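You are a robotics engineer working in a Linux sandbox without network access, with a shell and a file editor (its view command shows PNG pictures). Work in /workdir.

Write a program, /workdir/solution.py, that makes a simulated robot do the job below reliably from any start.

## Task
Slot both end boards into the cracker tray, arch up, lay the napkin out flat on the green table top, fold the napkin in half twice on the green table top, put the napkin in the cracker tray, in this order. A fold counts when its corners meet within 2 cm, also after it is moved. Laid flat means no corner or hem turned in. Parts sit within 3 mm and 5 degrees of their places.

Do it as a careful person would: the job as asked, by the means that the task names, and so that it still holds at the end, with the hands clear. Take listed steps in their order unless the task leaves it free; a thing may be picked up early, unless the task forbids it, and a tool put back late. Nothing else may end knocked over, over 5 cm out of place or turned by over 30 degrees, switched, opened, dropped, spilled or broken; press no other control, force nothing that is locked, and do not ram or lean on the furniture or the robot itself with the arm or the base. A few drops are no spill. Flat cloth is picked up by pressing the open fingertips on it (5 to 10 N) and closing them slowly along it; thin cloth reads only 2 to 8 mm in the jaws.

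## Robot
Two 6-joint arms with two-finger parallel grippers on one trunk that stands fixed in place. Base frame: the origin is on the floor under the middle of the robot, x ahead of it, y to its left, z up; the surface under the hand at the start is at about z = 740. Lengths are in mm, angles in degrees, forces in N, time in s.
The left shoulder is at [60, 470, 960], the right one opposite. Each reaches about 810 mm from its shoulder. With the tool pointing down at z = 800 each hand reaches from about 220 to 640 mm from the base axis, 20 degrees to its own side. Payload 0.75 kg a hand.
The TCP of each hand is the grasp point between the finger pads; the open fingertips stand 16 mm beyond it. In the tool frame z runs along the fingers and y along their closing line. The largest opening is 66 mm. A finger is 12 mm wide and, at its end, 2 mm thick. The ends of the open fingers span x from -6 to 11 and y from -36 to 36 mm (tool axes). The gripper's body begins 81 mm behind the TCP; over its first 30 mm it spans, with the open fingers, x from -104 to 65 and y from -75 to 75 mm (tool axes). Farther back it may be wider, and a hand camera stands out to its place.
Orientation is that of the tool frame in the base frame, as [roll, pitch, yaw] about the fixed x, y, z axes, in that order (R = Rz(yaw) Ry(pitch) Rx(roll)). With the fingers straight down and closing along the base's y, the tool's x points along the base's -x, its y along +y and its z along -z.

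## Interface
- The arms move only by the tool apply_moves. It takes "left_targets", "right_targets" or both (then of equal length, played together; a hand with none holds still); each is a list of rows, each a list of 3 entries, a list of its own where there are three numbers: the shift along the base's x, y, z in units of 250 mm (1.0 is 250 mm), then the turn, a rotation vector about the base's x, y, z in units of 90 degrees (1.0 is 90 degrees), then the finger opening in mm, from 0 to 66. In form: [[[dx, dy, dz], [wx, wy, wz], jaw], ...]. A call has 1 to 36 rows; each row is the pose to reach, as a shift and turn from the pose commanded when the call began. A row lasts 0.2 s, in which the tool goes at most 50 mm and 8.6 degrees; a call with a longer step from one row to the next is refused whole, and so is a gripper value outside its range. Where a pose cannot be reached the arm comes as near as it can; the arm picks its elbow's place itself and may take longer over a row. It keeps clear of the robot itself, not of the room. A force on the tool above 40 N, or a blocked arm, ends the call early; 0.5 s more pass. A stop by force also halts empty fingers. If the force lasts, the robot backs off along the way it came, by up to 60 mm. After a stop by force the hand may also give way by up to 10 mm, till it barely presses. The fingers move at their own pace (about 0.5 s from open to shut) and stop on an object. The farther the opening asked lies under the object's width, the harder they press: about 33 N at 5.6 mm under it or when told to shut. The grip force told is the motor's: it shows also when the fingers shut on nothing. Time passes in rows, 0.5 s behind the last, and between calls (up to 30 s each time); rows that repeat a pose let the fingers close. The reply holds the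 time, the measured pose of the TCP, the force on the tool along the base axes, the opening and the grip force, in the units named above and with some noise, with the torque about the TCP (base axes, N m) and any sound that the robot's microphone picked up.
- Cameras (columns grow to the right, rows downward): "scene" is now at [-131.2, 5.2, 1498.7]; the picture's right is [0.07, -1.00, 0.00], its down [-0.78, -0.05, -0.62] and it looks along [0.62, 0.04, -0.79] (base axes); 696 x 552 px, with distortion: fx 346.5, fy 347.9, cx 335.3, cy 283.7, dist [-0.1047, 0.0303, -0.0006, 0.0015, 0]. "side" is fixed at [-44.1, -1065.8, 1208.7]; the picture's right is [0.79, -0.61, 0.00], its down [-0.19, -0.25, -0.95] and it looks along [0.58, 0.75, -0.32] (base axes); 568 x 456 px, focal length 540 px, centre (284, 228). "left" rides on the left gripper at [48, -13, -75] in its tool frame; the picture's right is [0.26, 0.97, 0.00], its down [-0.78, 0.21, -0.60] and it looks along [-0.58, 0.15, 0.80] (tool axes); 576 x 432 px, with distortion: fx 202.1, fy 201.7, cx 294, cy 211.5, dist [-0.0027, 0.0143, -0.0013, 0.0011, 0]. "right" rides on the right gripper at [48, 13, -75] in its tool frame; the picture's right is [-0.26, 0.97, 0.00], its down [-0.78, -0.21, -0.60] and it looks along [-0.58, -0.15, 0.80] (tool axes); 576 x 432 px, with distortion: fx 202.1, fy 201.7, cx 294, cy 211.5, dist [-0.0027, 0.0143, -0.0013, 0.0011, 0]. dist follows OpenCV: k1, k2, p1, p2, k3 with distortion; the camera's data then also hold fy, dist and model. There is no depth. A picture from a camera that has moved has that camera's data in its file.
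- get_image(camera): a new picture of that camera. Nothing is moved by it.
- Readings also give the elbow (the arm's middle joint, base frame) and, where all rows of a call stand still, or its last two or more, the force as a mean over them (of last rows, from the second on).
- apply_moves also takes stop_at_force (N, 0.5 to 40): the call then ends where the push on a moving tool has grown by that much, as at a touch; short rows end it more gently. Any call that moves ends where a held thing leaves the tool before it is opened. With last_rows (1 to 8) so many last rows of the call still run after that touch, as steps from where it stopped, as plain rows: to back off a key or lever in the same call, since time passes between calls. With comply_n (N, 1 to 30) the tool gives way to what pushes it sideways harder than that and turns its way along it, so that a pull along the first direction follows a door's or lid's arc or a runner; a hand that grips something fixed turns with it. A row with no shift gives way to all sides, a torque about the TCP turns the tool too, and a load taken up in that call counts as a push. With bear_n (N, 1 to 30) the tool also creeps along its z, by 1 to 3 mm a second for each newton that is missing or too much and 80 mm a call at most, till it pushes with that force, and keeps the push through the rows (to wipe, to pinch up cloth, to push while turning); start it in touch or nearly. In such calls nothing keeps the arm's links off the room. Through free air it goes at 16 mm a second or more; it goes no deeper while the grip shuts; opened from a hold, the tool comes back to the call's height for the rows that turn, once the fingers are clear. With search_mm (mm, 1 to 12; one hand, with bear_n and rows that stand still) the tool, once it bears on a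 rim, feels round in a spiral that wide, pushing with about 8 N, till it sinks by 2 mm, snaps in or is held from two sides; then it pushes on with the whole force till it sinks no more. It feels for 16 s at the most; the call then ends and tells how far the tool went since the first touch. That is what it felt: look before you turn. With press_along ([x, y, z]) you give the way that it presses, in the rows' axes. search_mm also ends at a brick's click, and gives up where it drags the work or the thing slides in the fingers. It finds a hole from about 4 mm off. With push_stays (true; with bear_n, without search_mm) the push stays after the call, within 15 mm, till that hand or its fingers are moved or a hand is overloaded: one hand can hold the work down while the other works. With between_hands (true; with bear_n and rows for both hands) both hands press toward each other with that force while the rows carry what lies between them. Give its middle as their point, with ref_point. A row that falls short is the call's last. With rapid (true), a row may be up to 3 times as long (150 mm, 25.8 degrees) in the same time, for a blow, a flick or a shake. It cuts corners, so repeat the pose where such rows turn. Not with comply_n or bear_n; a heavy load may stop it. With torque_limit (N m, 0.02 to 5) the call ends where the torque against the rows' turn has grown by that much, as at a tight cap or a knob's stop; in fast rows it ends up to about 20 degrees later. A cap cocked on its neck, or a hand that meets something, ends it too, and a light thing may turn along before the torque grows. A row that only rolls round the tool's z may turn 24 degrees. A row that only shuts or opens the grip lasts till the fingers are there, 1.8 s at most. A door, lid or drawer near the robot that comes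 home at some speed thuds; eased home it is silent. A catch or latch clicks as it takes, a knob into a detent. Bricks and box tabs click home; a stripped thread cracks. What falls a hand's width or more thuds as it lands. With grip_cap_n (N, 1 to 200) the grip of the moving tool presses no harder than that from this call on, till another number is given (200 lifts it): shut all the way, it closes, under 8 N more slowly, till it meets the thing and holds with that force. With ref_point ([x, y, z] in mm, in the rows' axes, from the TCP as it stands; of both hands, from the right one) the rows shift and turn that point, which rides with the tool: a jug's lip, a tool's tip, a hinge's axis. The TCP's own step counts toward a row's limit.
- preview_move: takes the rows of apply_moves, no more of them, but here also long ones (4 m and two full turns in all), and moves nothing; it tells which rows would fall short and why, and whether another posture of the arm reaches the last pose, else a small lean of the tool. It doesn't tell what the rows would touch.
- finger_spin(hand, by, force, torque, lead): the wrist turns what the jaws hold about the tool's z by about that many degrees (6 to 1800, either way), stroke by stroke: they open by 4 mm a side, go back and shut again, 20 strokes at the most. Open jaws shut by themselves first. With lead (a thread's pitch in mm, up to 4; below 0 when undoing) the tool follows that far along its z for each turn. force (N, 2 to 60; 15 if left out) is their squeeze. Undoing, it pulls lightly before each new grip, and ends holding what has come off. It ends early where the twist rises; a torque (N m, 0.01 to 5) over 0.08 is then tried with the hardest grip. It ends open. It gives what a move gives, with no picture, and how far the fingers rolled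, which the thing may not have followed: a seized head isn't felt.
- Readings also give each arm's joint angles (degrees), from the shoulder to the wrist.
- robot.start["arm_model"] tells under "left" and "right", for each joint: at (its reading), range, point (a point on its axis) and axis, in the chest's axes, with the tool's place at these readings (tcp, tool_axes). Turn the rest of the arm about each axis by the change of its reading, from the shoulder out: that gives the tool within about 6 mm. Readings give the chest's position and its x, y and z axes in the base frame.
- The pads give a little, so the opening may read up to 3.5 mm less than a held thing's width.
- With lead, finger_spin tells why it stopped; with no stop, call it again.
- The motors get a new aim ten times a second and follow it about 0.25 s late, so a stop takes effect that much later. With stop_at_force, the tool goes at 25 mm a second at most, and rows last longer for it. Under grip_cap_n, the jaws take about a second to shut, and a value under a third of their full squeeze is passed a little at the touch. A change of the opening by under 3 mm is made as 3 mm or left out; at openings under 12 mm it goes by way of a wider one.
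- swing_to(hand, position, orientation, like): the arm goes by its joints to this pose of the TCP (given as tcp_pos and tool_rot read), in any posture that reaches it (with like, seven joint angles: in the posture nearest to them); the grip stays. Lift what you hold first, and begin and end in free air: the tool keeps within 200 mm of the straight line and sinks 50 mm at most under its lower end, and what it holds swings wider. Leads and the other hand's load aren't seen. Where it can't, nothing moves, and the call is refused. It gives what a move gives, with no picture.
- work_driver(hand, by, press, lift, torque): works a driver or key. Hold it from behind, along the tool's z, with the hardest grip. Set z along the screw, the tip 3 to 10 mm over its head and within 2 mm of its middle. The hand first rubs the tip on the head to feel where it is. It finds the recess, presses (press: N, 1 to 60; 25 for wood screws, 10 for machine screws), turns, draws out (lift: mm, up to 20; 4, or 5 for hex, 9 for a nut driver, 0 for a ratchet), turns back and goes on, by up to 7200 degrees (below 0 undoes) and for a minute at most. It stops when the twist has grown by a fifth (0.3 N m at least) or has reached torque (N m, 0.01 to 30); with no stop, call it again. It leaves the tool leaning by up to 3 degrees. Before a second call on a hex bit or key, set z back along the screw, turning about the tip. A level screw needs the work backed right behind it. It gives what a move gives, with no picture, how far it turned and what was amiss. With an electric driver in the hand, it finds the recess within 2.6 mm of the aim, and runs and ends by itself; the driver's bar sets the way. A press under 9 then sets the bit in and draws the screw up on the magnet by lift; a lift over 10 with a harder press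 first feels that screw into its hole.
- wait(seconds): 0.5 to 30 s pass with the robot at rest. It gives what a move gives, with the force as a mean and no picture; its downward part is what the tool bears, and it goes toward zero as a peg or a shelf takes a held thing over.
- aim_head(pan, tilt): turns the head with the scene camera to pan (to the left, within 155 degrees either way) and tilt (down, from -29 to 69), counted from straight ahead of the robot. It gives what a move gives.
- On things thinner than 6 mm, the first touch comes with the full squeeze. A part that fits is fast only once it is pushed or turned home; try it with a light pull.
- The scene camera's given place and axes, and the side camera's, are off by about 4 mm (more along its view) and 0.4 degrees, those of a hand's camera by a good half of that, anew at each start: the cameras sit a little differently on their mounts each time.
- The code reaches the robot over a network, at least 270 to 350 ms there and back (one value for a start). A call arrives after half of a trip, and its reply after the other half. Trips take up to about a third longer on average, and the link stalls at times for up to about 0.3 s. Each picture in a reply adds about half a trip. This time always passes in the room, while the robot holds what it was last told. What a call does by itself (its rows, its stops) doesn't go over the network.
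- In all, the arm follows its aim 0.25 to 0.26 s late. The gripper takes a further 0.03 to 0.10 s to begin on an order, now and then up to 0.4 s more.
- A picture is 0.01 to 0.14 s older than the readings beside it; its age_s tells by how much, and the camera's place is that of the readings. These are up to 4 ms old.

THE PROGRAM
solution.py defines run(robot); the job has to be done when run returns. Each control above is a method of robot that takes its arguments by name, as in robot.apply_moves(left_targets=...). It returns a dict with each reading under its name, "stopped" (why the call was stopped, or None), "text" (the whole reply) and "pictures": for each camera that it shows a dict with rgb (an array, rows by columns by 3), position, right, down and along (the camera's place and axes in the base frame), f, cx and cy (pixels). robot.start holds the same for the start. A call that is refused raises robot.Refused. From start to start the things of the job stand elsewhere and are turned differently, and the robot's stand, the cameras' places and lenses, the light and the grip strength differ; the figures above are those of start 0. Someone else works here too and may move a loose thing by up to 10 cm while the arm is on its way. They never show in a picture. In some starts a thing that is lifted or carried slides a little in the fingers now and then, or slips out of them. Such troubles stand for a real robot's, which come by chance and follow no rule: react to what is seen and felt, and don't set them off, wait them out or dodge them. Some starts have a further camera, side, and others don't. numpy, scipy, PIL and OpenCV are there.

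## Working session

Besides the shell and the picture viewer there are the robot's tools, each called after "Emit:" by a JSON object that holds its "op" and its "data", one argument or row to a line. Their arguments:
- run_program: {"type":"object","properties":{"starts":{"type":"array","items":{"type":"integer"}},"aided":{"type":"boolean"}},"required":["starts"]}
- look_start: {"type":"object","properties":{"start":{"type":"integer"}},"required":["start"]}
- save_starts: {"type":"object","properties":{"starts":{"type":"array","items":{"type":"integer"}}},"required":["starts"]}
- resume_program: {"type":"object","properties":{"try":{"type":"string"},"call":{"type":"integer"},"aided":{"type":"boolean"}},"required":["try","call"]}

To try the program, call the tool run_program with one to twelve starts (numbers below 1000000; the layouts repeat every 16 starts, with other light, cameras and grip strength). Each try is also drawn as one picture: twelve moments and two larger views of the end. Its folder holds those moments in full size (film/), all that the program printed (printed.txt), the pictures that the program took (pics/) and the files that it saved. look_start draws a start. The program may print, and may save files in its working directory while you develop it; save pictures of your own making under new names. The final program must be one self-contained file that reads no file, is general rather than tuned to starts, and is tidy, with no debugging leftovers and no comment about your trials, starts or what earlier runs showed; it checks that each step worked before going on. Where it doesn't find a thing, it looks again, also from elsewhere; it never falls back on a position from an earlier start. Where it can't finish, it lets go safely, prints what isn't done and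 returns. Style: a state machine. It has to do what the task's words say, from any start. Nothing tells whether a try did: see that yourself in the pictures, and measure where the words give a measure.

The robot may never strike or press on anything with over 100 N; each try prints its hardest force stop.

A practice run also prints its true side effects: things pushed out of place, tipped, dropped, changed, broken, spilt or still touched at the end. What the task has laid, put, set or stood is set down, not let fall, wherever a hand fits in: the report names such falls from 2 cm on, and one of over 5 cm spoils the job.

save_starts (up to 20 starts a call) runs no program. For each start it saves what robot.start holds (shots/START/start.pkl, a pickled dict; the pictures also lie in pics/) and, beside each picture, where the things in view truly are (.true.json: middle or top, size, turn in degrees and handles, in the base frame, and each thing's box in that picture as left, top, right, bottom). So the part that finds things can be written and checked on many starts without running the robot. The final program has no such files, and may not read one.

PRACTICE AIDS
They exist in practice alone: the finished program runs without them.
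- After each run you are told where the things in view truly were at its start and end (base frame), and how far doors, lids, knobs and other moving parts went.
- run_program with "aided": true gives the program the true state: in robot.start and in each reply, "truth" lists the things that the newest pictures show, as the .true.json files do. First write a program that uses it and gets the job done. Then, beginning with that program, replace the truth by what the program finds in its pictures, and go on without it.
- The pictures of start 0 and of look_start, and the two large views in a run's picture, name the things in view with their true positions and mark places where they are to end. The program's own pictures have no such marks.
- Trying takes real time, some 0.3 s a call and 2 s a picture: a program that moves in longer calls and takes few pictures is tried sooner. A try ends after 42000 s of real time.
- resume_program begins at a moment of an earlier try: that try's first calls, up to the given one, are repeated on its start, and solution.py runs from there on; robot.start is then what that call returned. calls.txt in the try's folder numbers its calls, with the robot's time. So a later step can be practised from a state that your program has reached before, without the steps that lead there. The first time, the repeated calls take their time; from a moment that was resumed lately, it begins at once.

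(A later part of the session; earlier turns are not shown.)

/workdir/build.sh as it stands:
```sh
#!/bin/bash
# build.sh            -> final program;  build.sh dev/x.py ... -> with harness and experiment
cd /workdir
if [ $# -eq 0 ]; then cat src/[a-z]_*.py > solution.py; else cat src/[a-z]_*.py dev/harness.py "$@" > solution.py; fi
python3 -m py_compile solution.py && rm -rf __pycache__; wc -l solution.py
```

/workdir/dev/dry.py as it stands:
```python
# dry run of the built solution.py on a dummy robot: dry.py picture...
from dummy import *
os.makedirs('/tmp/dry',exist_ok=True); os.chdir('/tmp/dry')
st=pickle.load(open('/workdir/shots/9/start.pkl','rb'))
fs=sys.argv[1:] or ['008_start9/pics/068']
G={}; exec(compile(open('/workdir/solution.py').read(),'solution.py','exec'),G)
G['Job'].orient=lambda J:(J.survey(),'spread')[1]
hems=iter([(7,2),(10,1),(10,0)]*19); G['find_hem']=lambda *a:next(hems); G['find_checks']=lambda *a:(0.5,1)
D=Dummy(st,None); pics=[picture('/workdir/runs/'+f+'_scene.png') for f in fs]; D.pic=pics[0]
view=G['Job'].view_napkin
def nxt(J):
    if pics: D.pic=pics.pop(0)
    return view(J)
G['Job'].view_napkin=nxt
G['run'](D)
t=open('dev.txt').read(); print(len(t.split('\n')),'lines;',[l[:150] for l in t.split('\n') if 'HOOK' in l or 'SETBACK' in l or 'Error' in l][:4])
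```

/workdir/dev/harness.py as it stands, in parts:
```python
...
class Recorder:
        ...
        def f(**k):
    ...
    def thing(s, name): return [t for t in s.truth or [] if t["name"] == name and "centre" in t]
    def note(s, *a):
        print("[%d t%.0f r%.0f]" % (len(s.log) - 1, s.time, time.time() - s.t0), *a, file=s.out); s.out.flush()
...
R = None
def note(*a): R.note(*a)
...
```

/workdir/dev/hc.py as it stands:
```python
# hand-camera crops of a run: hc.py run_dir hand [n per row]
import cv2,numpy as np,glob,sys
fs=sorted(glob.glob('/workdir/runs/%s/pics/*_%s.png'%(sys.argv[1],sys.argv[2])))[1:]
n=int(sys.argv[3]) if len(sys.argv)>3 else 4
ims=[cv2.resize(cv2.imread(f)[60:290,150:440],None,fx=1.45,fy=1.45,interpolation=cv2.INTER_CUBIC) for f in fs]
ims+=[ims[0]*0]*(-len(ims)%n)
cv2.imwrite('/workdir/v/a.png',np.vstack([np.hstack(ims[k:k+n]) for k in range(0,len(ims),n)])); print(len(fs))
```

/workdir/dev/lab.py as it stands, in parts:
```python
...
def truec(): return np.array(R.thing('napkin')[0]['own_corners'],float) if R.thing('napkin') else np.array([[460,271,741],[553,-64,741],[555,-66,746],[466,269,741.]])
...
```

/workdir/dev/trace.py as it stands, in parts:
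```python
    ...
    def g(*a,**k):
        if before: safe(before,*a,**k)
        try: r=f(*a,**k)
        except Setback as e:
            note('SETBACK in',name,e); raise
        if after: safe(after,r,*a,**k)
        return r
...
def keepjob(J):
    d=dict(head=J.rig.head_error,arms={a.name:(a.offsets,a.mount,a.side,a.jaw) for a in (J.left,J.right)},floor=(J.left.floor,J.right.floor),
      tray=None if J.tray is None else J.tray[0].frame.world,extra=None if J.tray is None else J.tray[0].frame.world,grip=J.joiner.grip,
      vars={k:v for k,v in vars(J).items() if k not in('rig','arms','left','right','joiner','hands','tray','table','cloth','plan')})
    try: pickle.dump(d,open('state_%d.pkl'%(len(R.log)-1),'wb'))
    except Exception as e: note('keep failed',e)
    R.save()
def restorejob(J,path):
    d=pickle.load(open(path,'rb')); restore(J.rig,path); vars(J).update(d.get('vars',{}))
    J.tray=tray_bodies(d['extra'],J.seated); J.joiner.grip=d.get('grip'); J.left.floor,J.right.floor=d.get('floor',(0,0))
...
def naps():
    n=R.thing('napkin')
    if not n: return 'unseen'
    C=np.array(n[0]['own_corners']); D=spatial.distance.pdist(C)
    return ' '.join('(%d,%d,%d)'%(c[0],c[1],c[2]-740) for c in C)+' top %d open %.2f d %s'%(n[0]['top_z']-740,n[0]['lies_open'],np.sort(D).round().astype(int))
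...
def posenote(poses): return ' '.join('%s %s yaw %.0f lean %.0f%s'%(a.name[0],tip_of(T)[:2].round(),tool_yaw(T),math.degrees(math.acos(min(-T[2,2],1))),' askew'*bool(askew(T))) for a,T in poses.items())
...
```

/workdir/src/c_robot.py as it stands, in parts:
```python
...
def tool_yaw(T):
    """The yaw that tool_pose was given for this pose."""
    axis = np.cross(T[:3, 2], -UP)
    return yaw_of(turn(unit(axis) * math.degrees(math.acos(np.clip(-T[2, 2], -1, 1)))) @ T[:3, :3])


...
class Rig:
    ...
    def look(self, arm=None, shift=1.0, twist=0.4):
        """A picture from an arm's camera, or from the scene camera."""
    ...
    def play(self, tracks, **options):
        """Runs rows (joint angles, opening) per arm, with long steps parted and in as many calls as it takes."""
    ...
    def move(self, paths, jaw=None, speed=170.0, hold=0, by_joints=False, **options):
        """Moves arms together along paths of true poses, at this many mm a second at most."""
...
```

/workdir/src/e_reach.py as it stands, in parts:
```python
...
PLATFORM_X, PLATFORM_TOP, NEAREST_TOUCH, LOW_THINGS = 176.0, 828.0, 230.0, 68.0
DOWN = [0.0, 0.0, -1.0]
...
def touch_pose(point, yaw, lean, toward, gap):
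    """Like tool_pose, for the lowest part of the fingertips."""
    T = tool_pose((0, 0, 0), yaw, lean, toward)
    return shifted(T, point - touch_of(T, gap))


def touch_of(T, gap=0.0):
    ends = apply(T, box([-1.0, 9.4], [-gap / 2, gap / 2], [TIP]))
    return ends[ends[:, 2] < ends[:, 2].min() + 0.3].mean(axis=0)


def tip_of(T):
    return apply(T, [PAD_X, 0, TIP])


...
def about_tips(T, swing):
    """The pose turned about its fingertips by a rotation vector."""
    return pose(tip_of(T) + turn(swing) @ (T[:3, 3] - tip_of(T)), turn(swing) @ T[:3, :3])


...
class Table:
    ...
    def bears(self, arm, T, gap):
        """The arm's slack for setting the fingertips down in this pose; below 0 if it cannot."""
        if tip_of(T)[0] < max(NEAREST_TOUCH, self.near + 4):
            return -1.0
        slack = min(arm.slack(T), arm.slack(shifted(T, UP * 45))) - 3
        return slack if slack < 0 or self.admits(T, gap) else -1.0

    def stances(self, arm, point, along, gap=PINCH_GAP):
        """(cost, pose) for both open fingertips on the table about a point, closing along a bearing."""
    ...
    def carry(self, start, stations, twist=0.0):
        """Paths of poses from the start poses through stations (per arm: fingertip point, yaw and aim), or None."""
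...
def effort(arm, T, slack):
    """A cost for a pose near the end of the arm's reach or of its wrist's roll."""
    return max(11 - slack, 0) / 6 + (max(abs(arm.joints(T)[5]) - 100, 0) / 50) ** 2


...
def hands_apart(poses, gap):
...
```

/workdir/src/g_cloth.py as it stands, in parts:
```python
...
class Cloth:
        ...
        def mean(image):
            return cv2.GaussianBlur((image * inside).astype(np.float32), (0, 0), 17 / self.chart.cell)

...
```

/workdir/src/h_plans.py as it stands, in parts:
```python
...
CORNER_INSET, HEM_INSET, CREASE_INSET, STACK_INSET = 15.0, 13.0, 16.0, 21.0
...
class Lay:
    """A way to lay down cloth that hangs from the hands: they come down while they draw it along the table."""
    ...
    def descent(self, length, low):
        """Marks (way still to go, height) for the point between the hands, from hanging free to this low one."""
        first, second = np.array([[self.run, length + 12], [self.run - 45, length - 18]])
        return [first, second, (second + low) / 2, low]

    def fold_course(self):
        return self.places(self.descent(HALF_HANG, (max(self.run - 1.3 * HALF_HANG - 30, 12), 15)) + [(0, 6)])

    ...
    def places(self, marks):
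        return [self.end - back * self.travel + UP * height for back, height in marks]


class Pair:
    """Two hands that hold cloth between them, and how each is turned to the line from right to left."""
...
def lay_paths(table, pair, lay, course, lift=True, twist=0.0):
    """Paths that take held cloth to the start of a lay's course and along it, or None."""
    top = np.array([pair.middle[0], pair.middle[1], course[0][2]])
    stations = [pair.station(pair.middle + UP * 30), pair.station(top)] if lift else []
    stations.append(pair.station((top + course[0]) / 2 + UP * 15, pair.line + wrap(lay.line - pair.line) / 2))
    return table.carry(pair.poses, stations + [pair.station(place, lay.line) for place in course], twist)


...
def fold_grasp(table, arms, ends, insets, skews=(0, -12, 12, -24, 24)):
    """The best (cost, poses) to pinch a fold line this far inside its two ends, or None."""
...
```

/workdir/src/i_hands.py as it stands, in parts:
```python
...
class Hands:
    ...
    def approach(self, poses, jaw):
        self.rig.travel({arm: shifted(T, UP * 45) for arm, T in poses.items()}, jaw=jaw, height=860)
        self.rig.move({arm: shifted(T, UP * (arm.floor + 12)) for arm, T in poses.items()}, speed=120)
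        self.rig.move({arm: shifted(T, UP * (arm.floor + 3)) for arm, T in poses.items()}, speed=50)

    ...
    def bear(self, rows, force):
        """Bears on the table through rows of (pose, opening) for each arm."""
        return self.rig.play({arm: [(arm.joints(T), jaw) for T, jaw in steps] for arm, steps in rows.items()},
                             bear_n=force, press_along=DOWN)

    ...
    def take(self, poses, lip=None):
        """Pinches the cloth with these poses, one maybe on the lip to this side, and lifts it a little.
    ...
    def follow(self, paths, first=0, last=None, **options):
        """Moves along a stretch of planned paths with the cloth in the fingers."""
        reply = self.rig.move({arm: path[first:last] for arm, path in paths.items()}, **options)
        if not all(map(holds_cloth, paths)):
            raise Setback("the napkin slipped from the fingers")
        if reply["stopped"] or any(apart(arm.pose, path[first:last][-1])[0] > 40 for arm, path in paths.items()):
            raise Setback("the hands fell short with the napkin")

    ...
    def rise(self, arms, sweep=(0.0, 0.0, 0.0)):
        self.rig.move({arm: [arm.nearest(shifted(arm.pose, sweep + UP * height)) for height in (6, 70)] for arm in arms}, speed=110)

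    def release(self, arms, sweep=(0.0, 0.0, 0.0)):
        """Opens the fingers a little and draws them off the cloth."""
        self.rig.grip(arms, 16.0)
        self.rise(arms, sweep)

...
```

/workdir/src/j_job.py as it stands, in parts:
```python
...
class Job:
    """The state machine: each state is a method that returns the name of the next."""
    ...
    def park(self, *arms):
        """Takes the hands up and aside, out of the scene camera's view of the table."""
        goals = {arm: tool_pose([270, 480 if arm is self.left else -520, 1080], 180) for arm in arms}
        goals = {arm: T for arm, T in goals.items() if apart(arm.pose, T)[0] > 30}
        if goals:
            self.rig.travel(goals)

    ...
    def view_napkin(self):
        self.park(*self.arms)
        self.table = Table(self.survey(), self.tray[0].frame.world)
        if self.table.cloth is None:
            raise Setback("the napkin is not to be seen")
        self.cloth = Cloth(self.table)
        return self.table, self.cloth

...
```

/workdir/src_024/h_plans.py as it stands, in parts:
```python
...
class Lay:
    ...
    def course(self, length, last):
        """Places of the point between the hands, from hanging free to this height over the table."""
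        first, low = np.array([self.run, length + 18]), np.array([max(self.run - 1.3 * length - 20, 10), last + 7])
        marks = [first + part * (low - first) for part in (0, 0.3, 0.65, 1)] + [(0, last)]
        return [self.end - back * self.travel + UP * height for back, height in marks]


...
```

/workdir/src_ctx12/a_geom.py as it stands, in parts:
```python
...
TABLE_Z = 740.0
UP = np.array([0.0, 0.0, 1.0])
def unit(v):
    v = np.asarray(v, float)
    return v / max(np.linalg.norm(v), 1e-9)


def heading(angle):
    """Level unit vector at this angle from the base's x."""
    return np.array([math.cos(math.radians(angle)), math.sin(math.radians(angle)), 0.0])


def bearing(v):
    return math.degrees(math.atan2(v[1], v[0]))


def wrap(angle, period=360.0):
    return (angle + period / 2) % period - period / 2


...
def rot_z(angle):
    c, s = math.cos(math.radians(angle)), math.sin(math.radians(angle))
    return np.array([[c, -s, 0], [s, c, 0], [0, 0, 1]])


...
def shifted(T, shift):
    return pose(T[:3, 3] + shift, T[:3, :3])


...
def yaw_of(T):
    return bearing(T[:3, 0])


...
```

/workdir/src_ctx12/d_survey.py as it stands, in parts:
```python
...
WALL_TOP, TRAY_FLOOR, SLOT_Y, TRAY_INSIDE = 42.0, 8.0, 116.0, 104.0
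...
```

View /workdir/v/r.png

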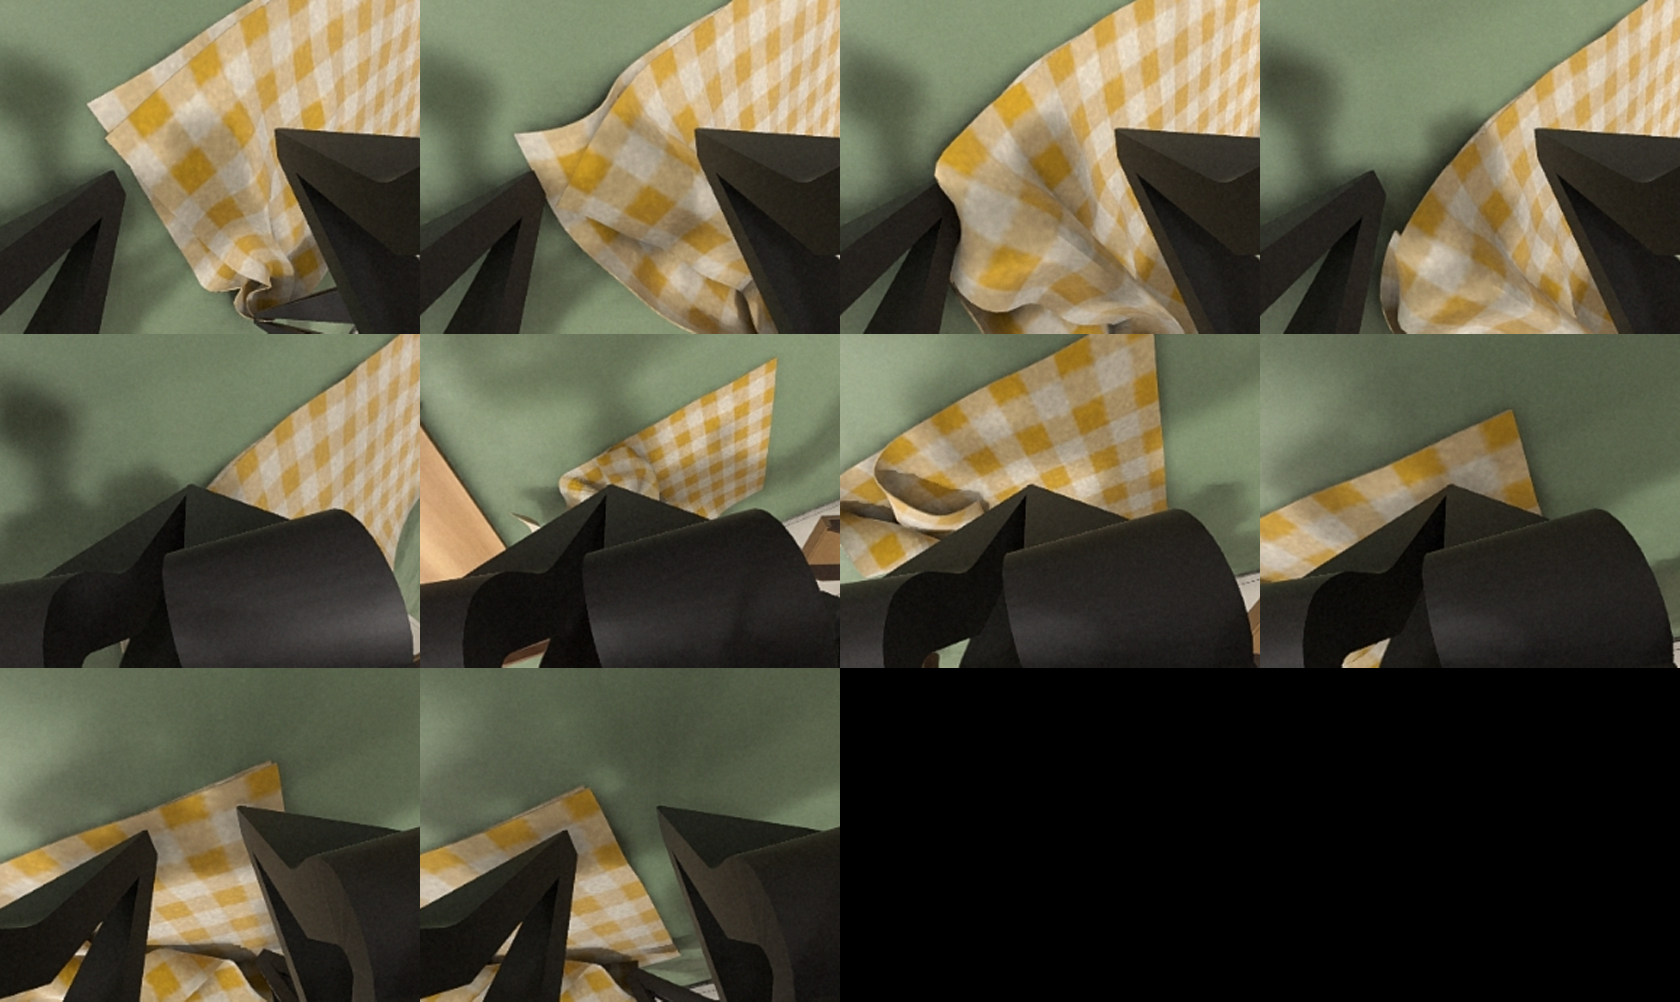

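View /workdir/v/a.png

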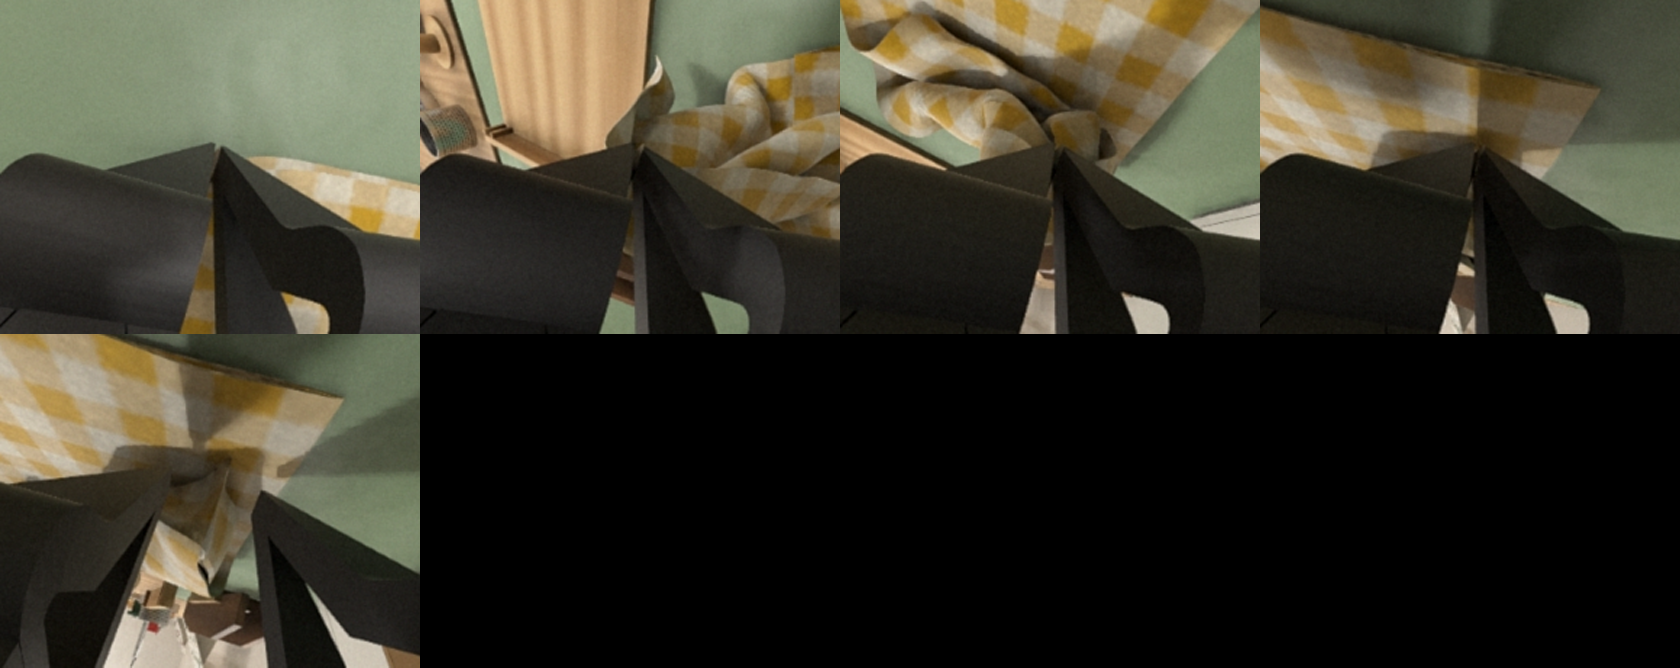

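```bash
cd /workdir/runs/056_start0/pics; python3 -c "
import cv2,numpy as np
a=[cv2.resize(cv2.imread(f)[y:y+h,x:x+w],(640,480),interpolation=cv2.INTER_CUBIC) for f,x,y,w,h in (('097_right.png',100,20,400,300),('099_scene.png',200,200,240,180),('104_left.png',100,60,400,300),('113_right.png',100,100,400,300),('115_right.png',100,100,400,300),('116_scene.png',260,220,180,135))]
cv2.imwrite('/workdir/v/a.png',np.vstack([np.hstack(a[:3]),np.hstack(a[3:])]))"
```

```text
(no output)
```

View /workdir/v/a.png

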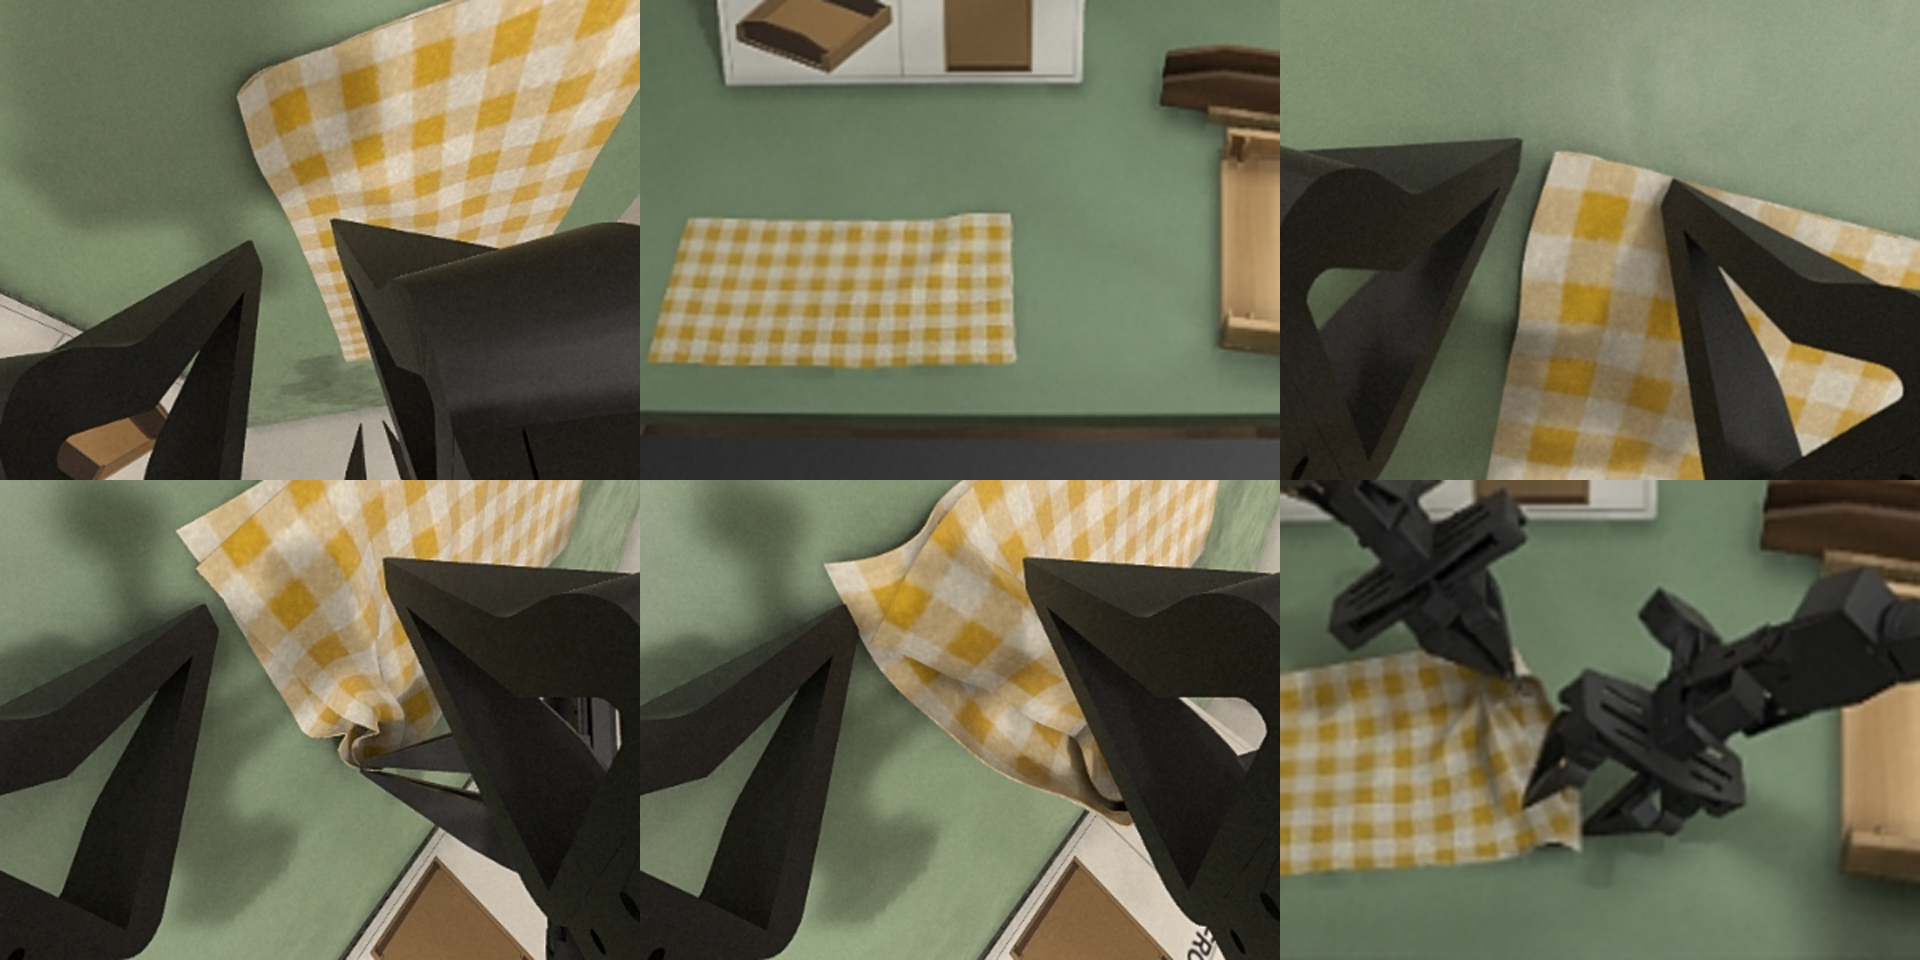

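```bash
cd /workdir
cat > dev/e39.py <<'E'
def cs(): return ' '.join('(%d,%d,%d)'%(c[0],c[1],c[2]-740) for c in truec())
def say(tag,J,*looks):
    line='%s %s g%.1f/%.1f'%(tag,cs(),J.left.gap,J.right.gap); print(line); note(line,st(J.arms))
    for a in looks: J.rig.look(a)
def fold1(J):
    H=J.hands; c=J.cloth.corners; m=(c+np.roll(c,-1,axis=0))/2
    poses=min(filter(None,[fold_grasp(J.table,J.arms,e,(HEM_INSET,HEM_INSET)) for e in (m[[0,2]],m[[1,3]])]),key=lambda g:g[0])[1]
    lay=Lay((450,165),90,-1,225); paths=lay_paths(J.table,Pair(poses,ease=0.0),lay,lay.fold_course())
    H.take(poses); H.follow(paths,0,-4,speed=130,hold=3); H.follow(paths,-4,None,speed=110); keepjob(J); return lay
def wipe(J,lay,heights=(26,28,26,22,20,18,16,15,14,13,11,8),less=3):
    H,L,Rt=J.hands,J.left,J.right; a,b=L.tip,Rt.tip; C=np.r_[((a+b)/2+15*lay.travel)[:2],TABLE_Z]
    H.release([Rt],14*lay.travel); J.park(Rt); say('fold1',J)
    r=math.dist(a[:2],C[:2]); first=bearing(a-C); sweep=(bearing(b-C)-first)%360; n=len(heights); yaw=tool_yaw(L.pose)
    S=[{L:(C+heading(first+sweep*p)*(r-less*min(1,4*math.sin(math.pi*p)))+UP*(h+L.floor),yaw+180*p,DOWN)} for k,h in enumerate(heights) for p in [(k+1)/n]]
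    paths=J.table.carry({L:L.pose},S)
    note(*[posenote({L:T}) for T in paths[L]])
    for k in range(0,n,3):
        H.follow(paths,k,k+3,speed=100); say('wipe %d'%(k+3),J,None,L)
    H.release([L],14*lay.travel); J.view_napkin(); say('off',J); print(naps()[-48:]); keepjob(J)
def experiment(R):
    J=Job(R); restorejob(J,'/workdir/runs/026_start0/state_59.pkl'); J.view_napkin(); wipe(J,fold1(J))
E
./build.sh dev/trace.py dev/lab.py dev/e39.py; cd dev; python3 dry.py 026_start0/pics/078 040_start0/pics/097 | tail -5; grep "yaw" /tmp/dry/dev.txt | cut -c1-700; rm -rf /tmp/tick_*
```

```text
2443 solution.py
wipe 12 (460,271,1) (553,-64,1) (555,-66,6) (466,269,1) g2.0/16.0
off (460,271,1) (553,-64,1) (555,-66,6) (466,269,1) g16.0/16.0
unseen
calls 29 sim 51 real 2
23 lines; []
[2 t4 r1] take l [449. 207.] yaw 90 lean 0 r [ 452. -109.] yaw -90 lean 0
[13 t33 r1] l [413. 312.] yaw 105 lean 0 l [379. 295.] yaw 120 lean 0 l [350. 270.] yaw 135 lean 0 l [328. 239.] yaw 150 lean 0 l [314. 203.] yaw 165 lean 0 l [309. 165.] yaw 180 lean 0 l [314. 127.] yaw -165 lean 0 l [328.  91.] yaw -150 lean 0 l [350.  60.] yaw -135 lean 0 l [379.  35.] yaw -120 lean 0 l [413.  18.] yaw -105 lean 6 l [450.   7.] yaw -90 lean 18
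```

Emit:
{"op": "resume_program", "data": {
  "try": "026_start0",
  "call": 59,
  "aided": true
}}

```text
start 0: the program ran to its end; ended at 225 s after 28 calls; force stops 0; side effects: none; picture: runs/057_start0/film.png
truly, at the start (base frame, mm): cracker tray middle [418.0, -350.0, 761.0], turned -8.0 degrees; end board middle [612.0, -293.0, 775.0], turned -100.0 degrees; end board middle [655.0, -301.0, 775.0], turned -100.0 degrees; napkin middle [425.0, 376.0, 759.0], its own corners [[376.0, 390.0, 740.0], [350.0, 308.0, 741.0], [526.0, 376.0, 741.0], [437.0, 501.0, 741.0]], 28% lying open; green table top top [595.0, 40.0, 740.0], turned -90.0 degrees; cracker tray top [418.0, -350.0, 748.0], turned -8.0 degrees; pineapple pulp bundle middle [365.0, -740.0, 763.0], turned -90.0 degrees; small saucer middle [365.0, -740.0, 748.0], turned -90.0 degrees; juice glass middle [345.0, -855.0, 765.0], turned -90.0 degrees; wooden piston middle [400.0, -635.0, 763.0], turned -90.0 degrees; perforated sleeve middle [535.0, -665.0, 775.0], turned -90.0 degrees; juice pan middle [519.0, -815.0, 753.0], turned -90.0 degrees; press frame middle [472.0, -1040.0, 858.0], turned -90.0 degrees
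truly, at the end (base frame, mm): cracker tray middle [418.0, -350.0, 761.0], turned -8.0 degrees; end board middle [612.0, -293.0, 775.0], turned -100.0 degrees; end board middle [655.0, -301.0, 775.0], turned -100.0 degrees; napkin middle [393.0, 59.0, 743.0], its own corners [[303.0, -17.0, 741.0], [345.0, -50.0, 742.0], [348.0, -51.0, 741.0], [297.0, -2.0, 741.0]], 29% lying open; green table top top [595.0, 40.0, 740.0], turned -90.0 degrees; cracker tray top [418.0, -350.0, 748.0], turned -8.0 degrees; wooden piston middle [400.0, -635.0, 763.0], turned -90.0 degrees; pineapple pulp bundle middle [365.0, -740.0, 763.0], turned -90.0 degrees; small saucer middle [365.0, -740.0, 748.0], turned -90.0 degrees; perforated sleeve middle [535.0, -665.0, 775.0], turned -90.0 degrees
fold1 (297,334,2) (297,-12,1) (300,-14,1) (298,333,1) g1.9/16.0
wipe 3 (295,333,2) (297,-12,1) (300,-14,1) (296,331,1) g1.7/16.0
wipe 6 (264,296,8) (297,-12,1) (300,-14,1) (290,309,23) g1.7/16.0
wipe 9 (225,136,1) (297,-12,1) (300,-14,1) (232,161,1) g1.7/16.0
wipe 12 (303,-17,1) (345,-50,2) (348,-51,1) (297,-2,1) g1.9/16.0
off (303,-17,1) (345,-50,2) (348,-51,1) (297,-2,1) g16.0/16.0
297,-2,1) top 22 open 0.29 d [ 3 16 53 56 68 71]
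calls 28 sim 224 real 489
```

```bash
cd /workdir; cat > dev/sc.py <<'E'
# crops of scene pictures of a run: sc.py run x y w h [n per row] [first]
import cv2,numpy as np,glob,sys
a=sys.argv; x,y,w,h=map(int,a[2:6]); n=int(a[6]) if len(a)>6 else 3
fs=sorted(glob.glob('/workdir/runs/%s/pics/*_scene.png'%a[1]))[int(a[7]) if len(a)>7 else 0:]
W=1500//n; ims=[cv2.resize(cv2.imread(f)[y:y+h,x:x+w],(W,W*h//w),interpolation=cv2.INTER_CUBIC) for f in fs]
ims+=[ims[0]*0]*(-len(ims)%n)
cv2.imwrite('/workdir/v/a.png',np.vstack([np.hstack(ims[k:k+n]) for k in range(0,len(ims),n)])); print(len(fs))
E
python3 dev/hc.py 057_start0 left 4; cp v/a.png v/r.png; python3 dev/sc.py 057_start0 190 220 230 170 3 2
```

```text
3
5
```

View /workdir/v/a.png

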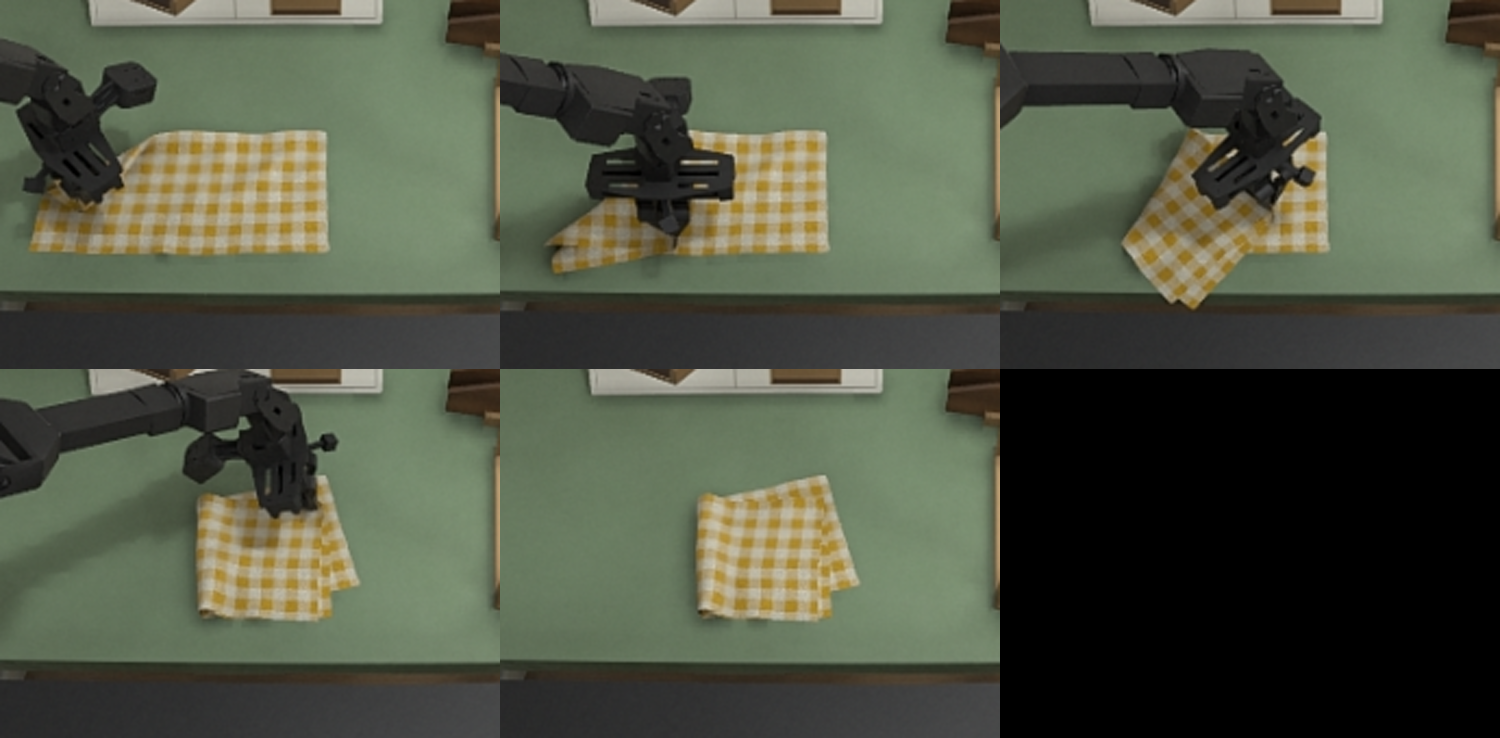

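View /workdir/v/r.png

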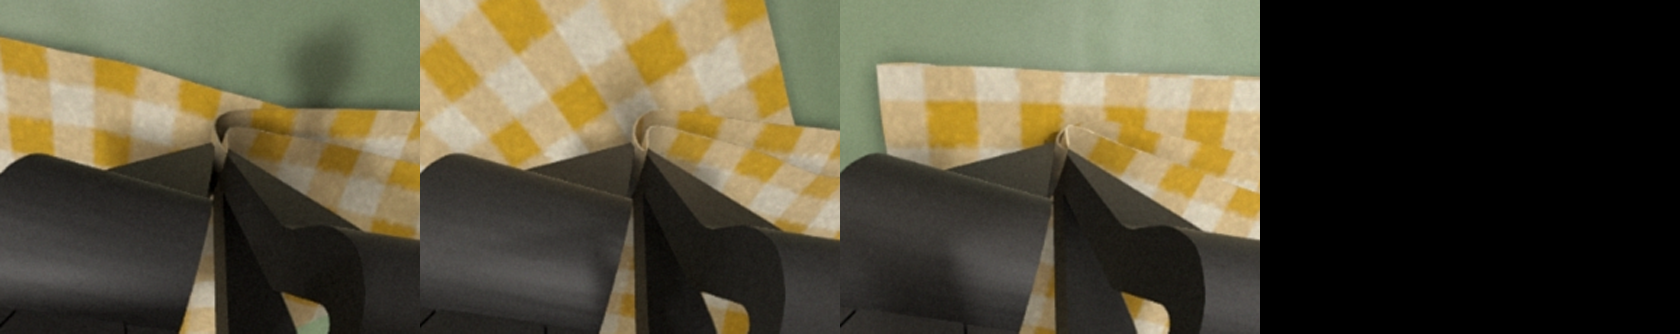

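```bash
cd /workdir
cat > dev/e40.py <<'E'
def cs(): return ' '.join('(%d,%d,%d)'%(c[0],c[1],c[2]-740) for c in truec())
def say(tag,J,*looks):
    line='%s %s g%.1f/%.1f'%(tag,cs(),J.left.gap,J.right.gap); print(line); note(line,st(J.arms))
    for a in looks: J.rig.look(a)
def fold1(J,end=(290,100)):
    H=J.hands; c=J.cloth.corners; m=(c+np.roll(c,-1,axis=0))/2
    poses=min(filter(None,[fold_grasp(J.table,J.arms,e,(HEM_INSET,HEM_INSET)) for e in (m[[0,2]],m[[1,3]])]),key=lambda g:g[0])[1]
    if math.sin(math.radians(tool_yaw(poses[J.left])))>0: poses[J.left]=about_tips(poses[J.left],poses[J.left][:3,2]*180)
    lay=Lay(end,90,1,225); paths=lay_paths(J.table,Pair(poses,ease=0.0),lay,lay.fold_course())
    H.take(poses); H.follow(paths,0,-4,speed=130,hold=3); H.follow(paths,-4,None,speed=110); keepjob(J); return lay
def pins(table,arm,point,inward,others):
    found=[]
    for yaw,lean,side in itertools.product((90,-90),range(10,41,10),(0,-25,25,-50,50)):
        T=touch_pose(point,bearing(inward)+yaw,lean,bearing(inward)+side,0); slack=table.bears(arm,T,2)
        if slack>0 and all(hands_apart([T,P],2) for P in others): found.append((effort(arm,T,slack)+abs(lean-25)/30+abs(side)/40,T))
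    return min(found,key=lambda f:f[0])[1]
def wipe(J,lay,heights=(26,28,26,22,20,18,16,15,14,13,11,8),less=3,inset=5):
    H,L,Rt,rig=J.hands,J.left,J.right,J.rig; a,b=L.tip,Rt.tip; C=np.r_[((a+b)/2+15*lay.travel)[:2],TABLE_Z]
    H.release([Rt],14*lay.travel); J.park(Rt); say('fold1',J,None)
    r=math.dist(a[:2],C[:2]); first=bearing(a-C); sweep=wrap(bearing(b-C)-first); n=len(heights); yaw=tool_yaw(L.pose)
    S=[{L:(C+heading(first+sweep*p)*(r-less*min(1,4*math.sin(math.pi*p)))+UP*(h+L.floor),yaw+180*np.sign(sweep)*p,DOWN)} for k,h in enumerate(heights) for p in [(k+1)/n]]
    paths=J.table.carry({L:L.pose},S)
    H.follow(paths,0,6,speed=100); say('wipe 6',J); H.follow(paths,6,10,speed=100); say('wipe 10',J,None)
    Cn=truec(); D=Cn[np.argsort(Cn[:,1])[:2]].mean(0) if R.thing('napkin') else b-152*lay.travel-14*lay.across; D[2]=TABLE_Z
    T=pins(J.table,Rt,D+inset*lay.across+14*lay.travel,lay.across,paths[L][9:]); note(posenote({Rt:T}))
    H.approach({Rt:T},0); rig.play({Rt:[(Rt.q,0)]*3},bear_n=5,press_along=DOWN,push_stays=True); say('pinned',J,Rt); print(touch_of(Rt.pose)-D)
    H.follow(paths,10,11,speed=60); say('wipe 11',J,Rt); H.follow(paths,11,12,speed=60); say('wipe 12',J,Rt,None)
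    H.release([L],14*lay.travel); say('left off',J,Rt)
    rig.move({Rt:[shifted(Rt.pose,UP*6-lay.across*3),shifted(Rt.pose,UP*50-lay.across*30)]},speed=60); say('pin off',J,Rt)
    J.view_napkin(); say('off',J); print(naps()[-42:]); keepjob(J)
def stow(J,lay):
    H,arm,table,tray=J.hands,J.right,J.table,J.tray[0].frame.world; c=J.cloth.corners
    k=np.argmax(c@(lay.travel+lay.across)); C=c[k]; e=sorted((unit(c[k-1]-C),unit(c[k-3]-C)),key=lambda e:e@lay.travel); edge,inward=e
    T=min(table.stances(arm,C+edge*24+inward*9,bearing(edge)),key=lambda o:o[0])[1]; note(posenote({arm:T}))
    start=tip_of(T); diag=unit(edge+inward); L=220; high=TABLE_Z+LOW_THINGS+L+30; plans=[]
    for diagonal in yaw_of(tray)+np.array([45,135,225,315]):
        swing=wrap(diagonal+180-bearing(diag)); end=tray[:3,3]+rot_z(swing)@(edge*(24-86)+inward*(9-86))
        ly=Lay(end,diagonal-90,1,235); course=[p+UP*TRAY_FLOOR for p in ly.places(ly.descent(L,(14,22))+[(0,8)])]
        over=np.r_[course[0][:2],high]; top=np.r_[start[:2],high]+diag*90
        marks=[(start+UP*30,0),(top,0)]+[(top+p*(over-top),p) for p in (.33,.67,1)]+[(p,1) for p in course]
        paths=table.carry({arm:T},[{arm:(p+UP*arm.floor,tool_yaw(T)+q*swing,DOWN)} for p,q in marks],20)
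        note('diag',diagonal,swing,bool(paths))
        if paths: plans.append((abs(swing)/120+8*(1+paths[arm][-1][2,2]),ly,paths))
    _,ly,paths=min(plans,key=lambda p:p[0])
    H.take({arm:T}); say('taken',J,arm)
    H.follow(paths,0,2,speed=110,hold=2); say('hang',J,None)
    H.follow(paths,2,-4,speed=120,hold=3); J.rig.look(); H.follow(paths,-4,None,speed=100); say('laid',J,None)
    H.bear({arm:[(arm.pose,0.0)]*2+[(arm.pose,40)]},5); H.rise([arm]); J.rig.look(arm); J.park(arm); J.rig.look(); say('tray',J); print(naps()[-42:])
def experiment(R):
    J=Job(R); restorejob(J,'/workdir/runs/026_start0/state_59.pkl'); J.view_napkin(); lay=fold1(J); wipe(J,lay); stow(J,lay)
E
./build.sh dev/trace.py dev/lab.py dev/e40.py; cd dev; python3 dry.py 026_start0/pics/078 037_start0/pics/103 | tail -5; grep "yaw\|diag" /tmp/dry/dev.txt | cut -c1-700; rm -rf /tmp/tick_*
```

```text
2472 solution.py
           ~~~^^^^^^^^^^^^^^^^^^^^^^^^^
ValueError: min() iterable argument is empty

calls 17 sim 39 real 1
28 lines; ['ValueError: min() iterable argument is empty']
[2 t4 r1] take l [449. 207.] yaw -90 lean 0 r [ 452. -109.] yaw -90 lean 0
```

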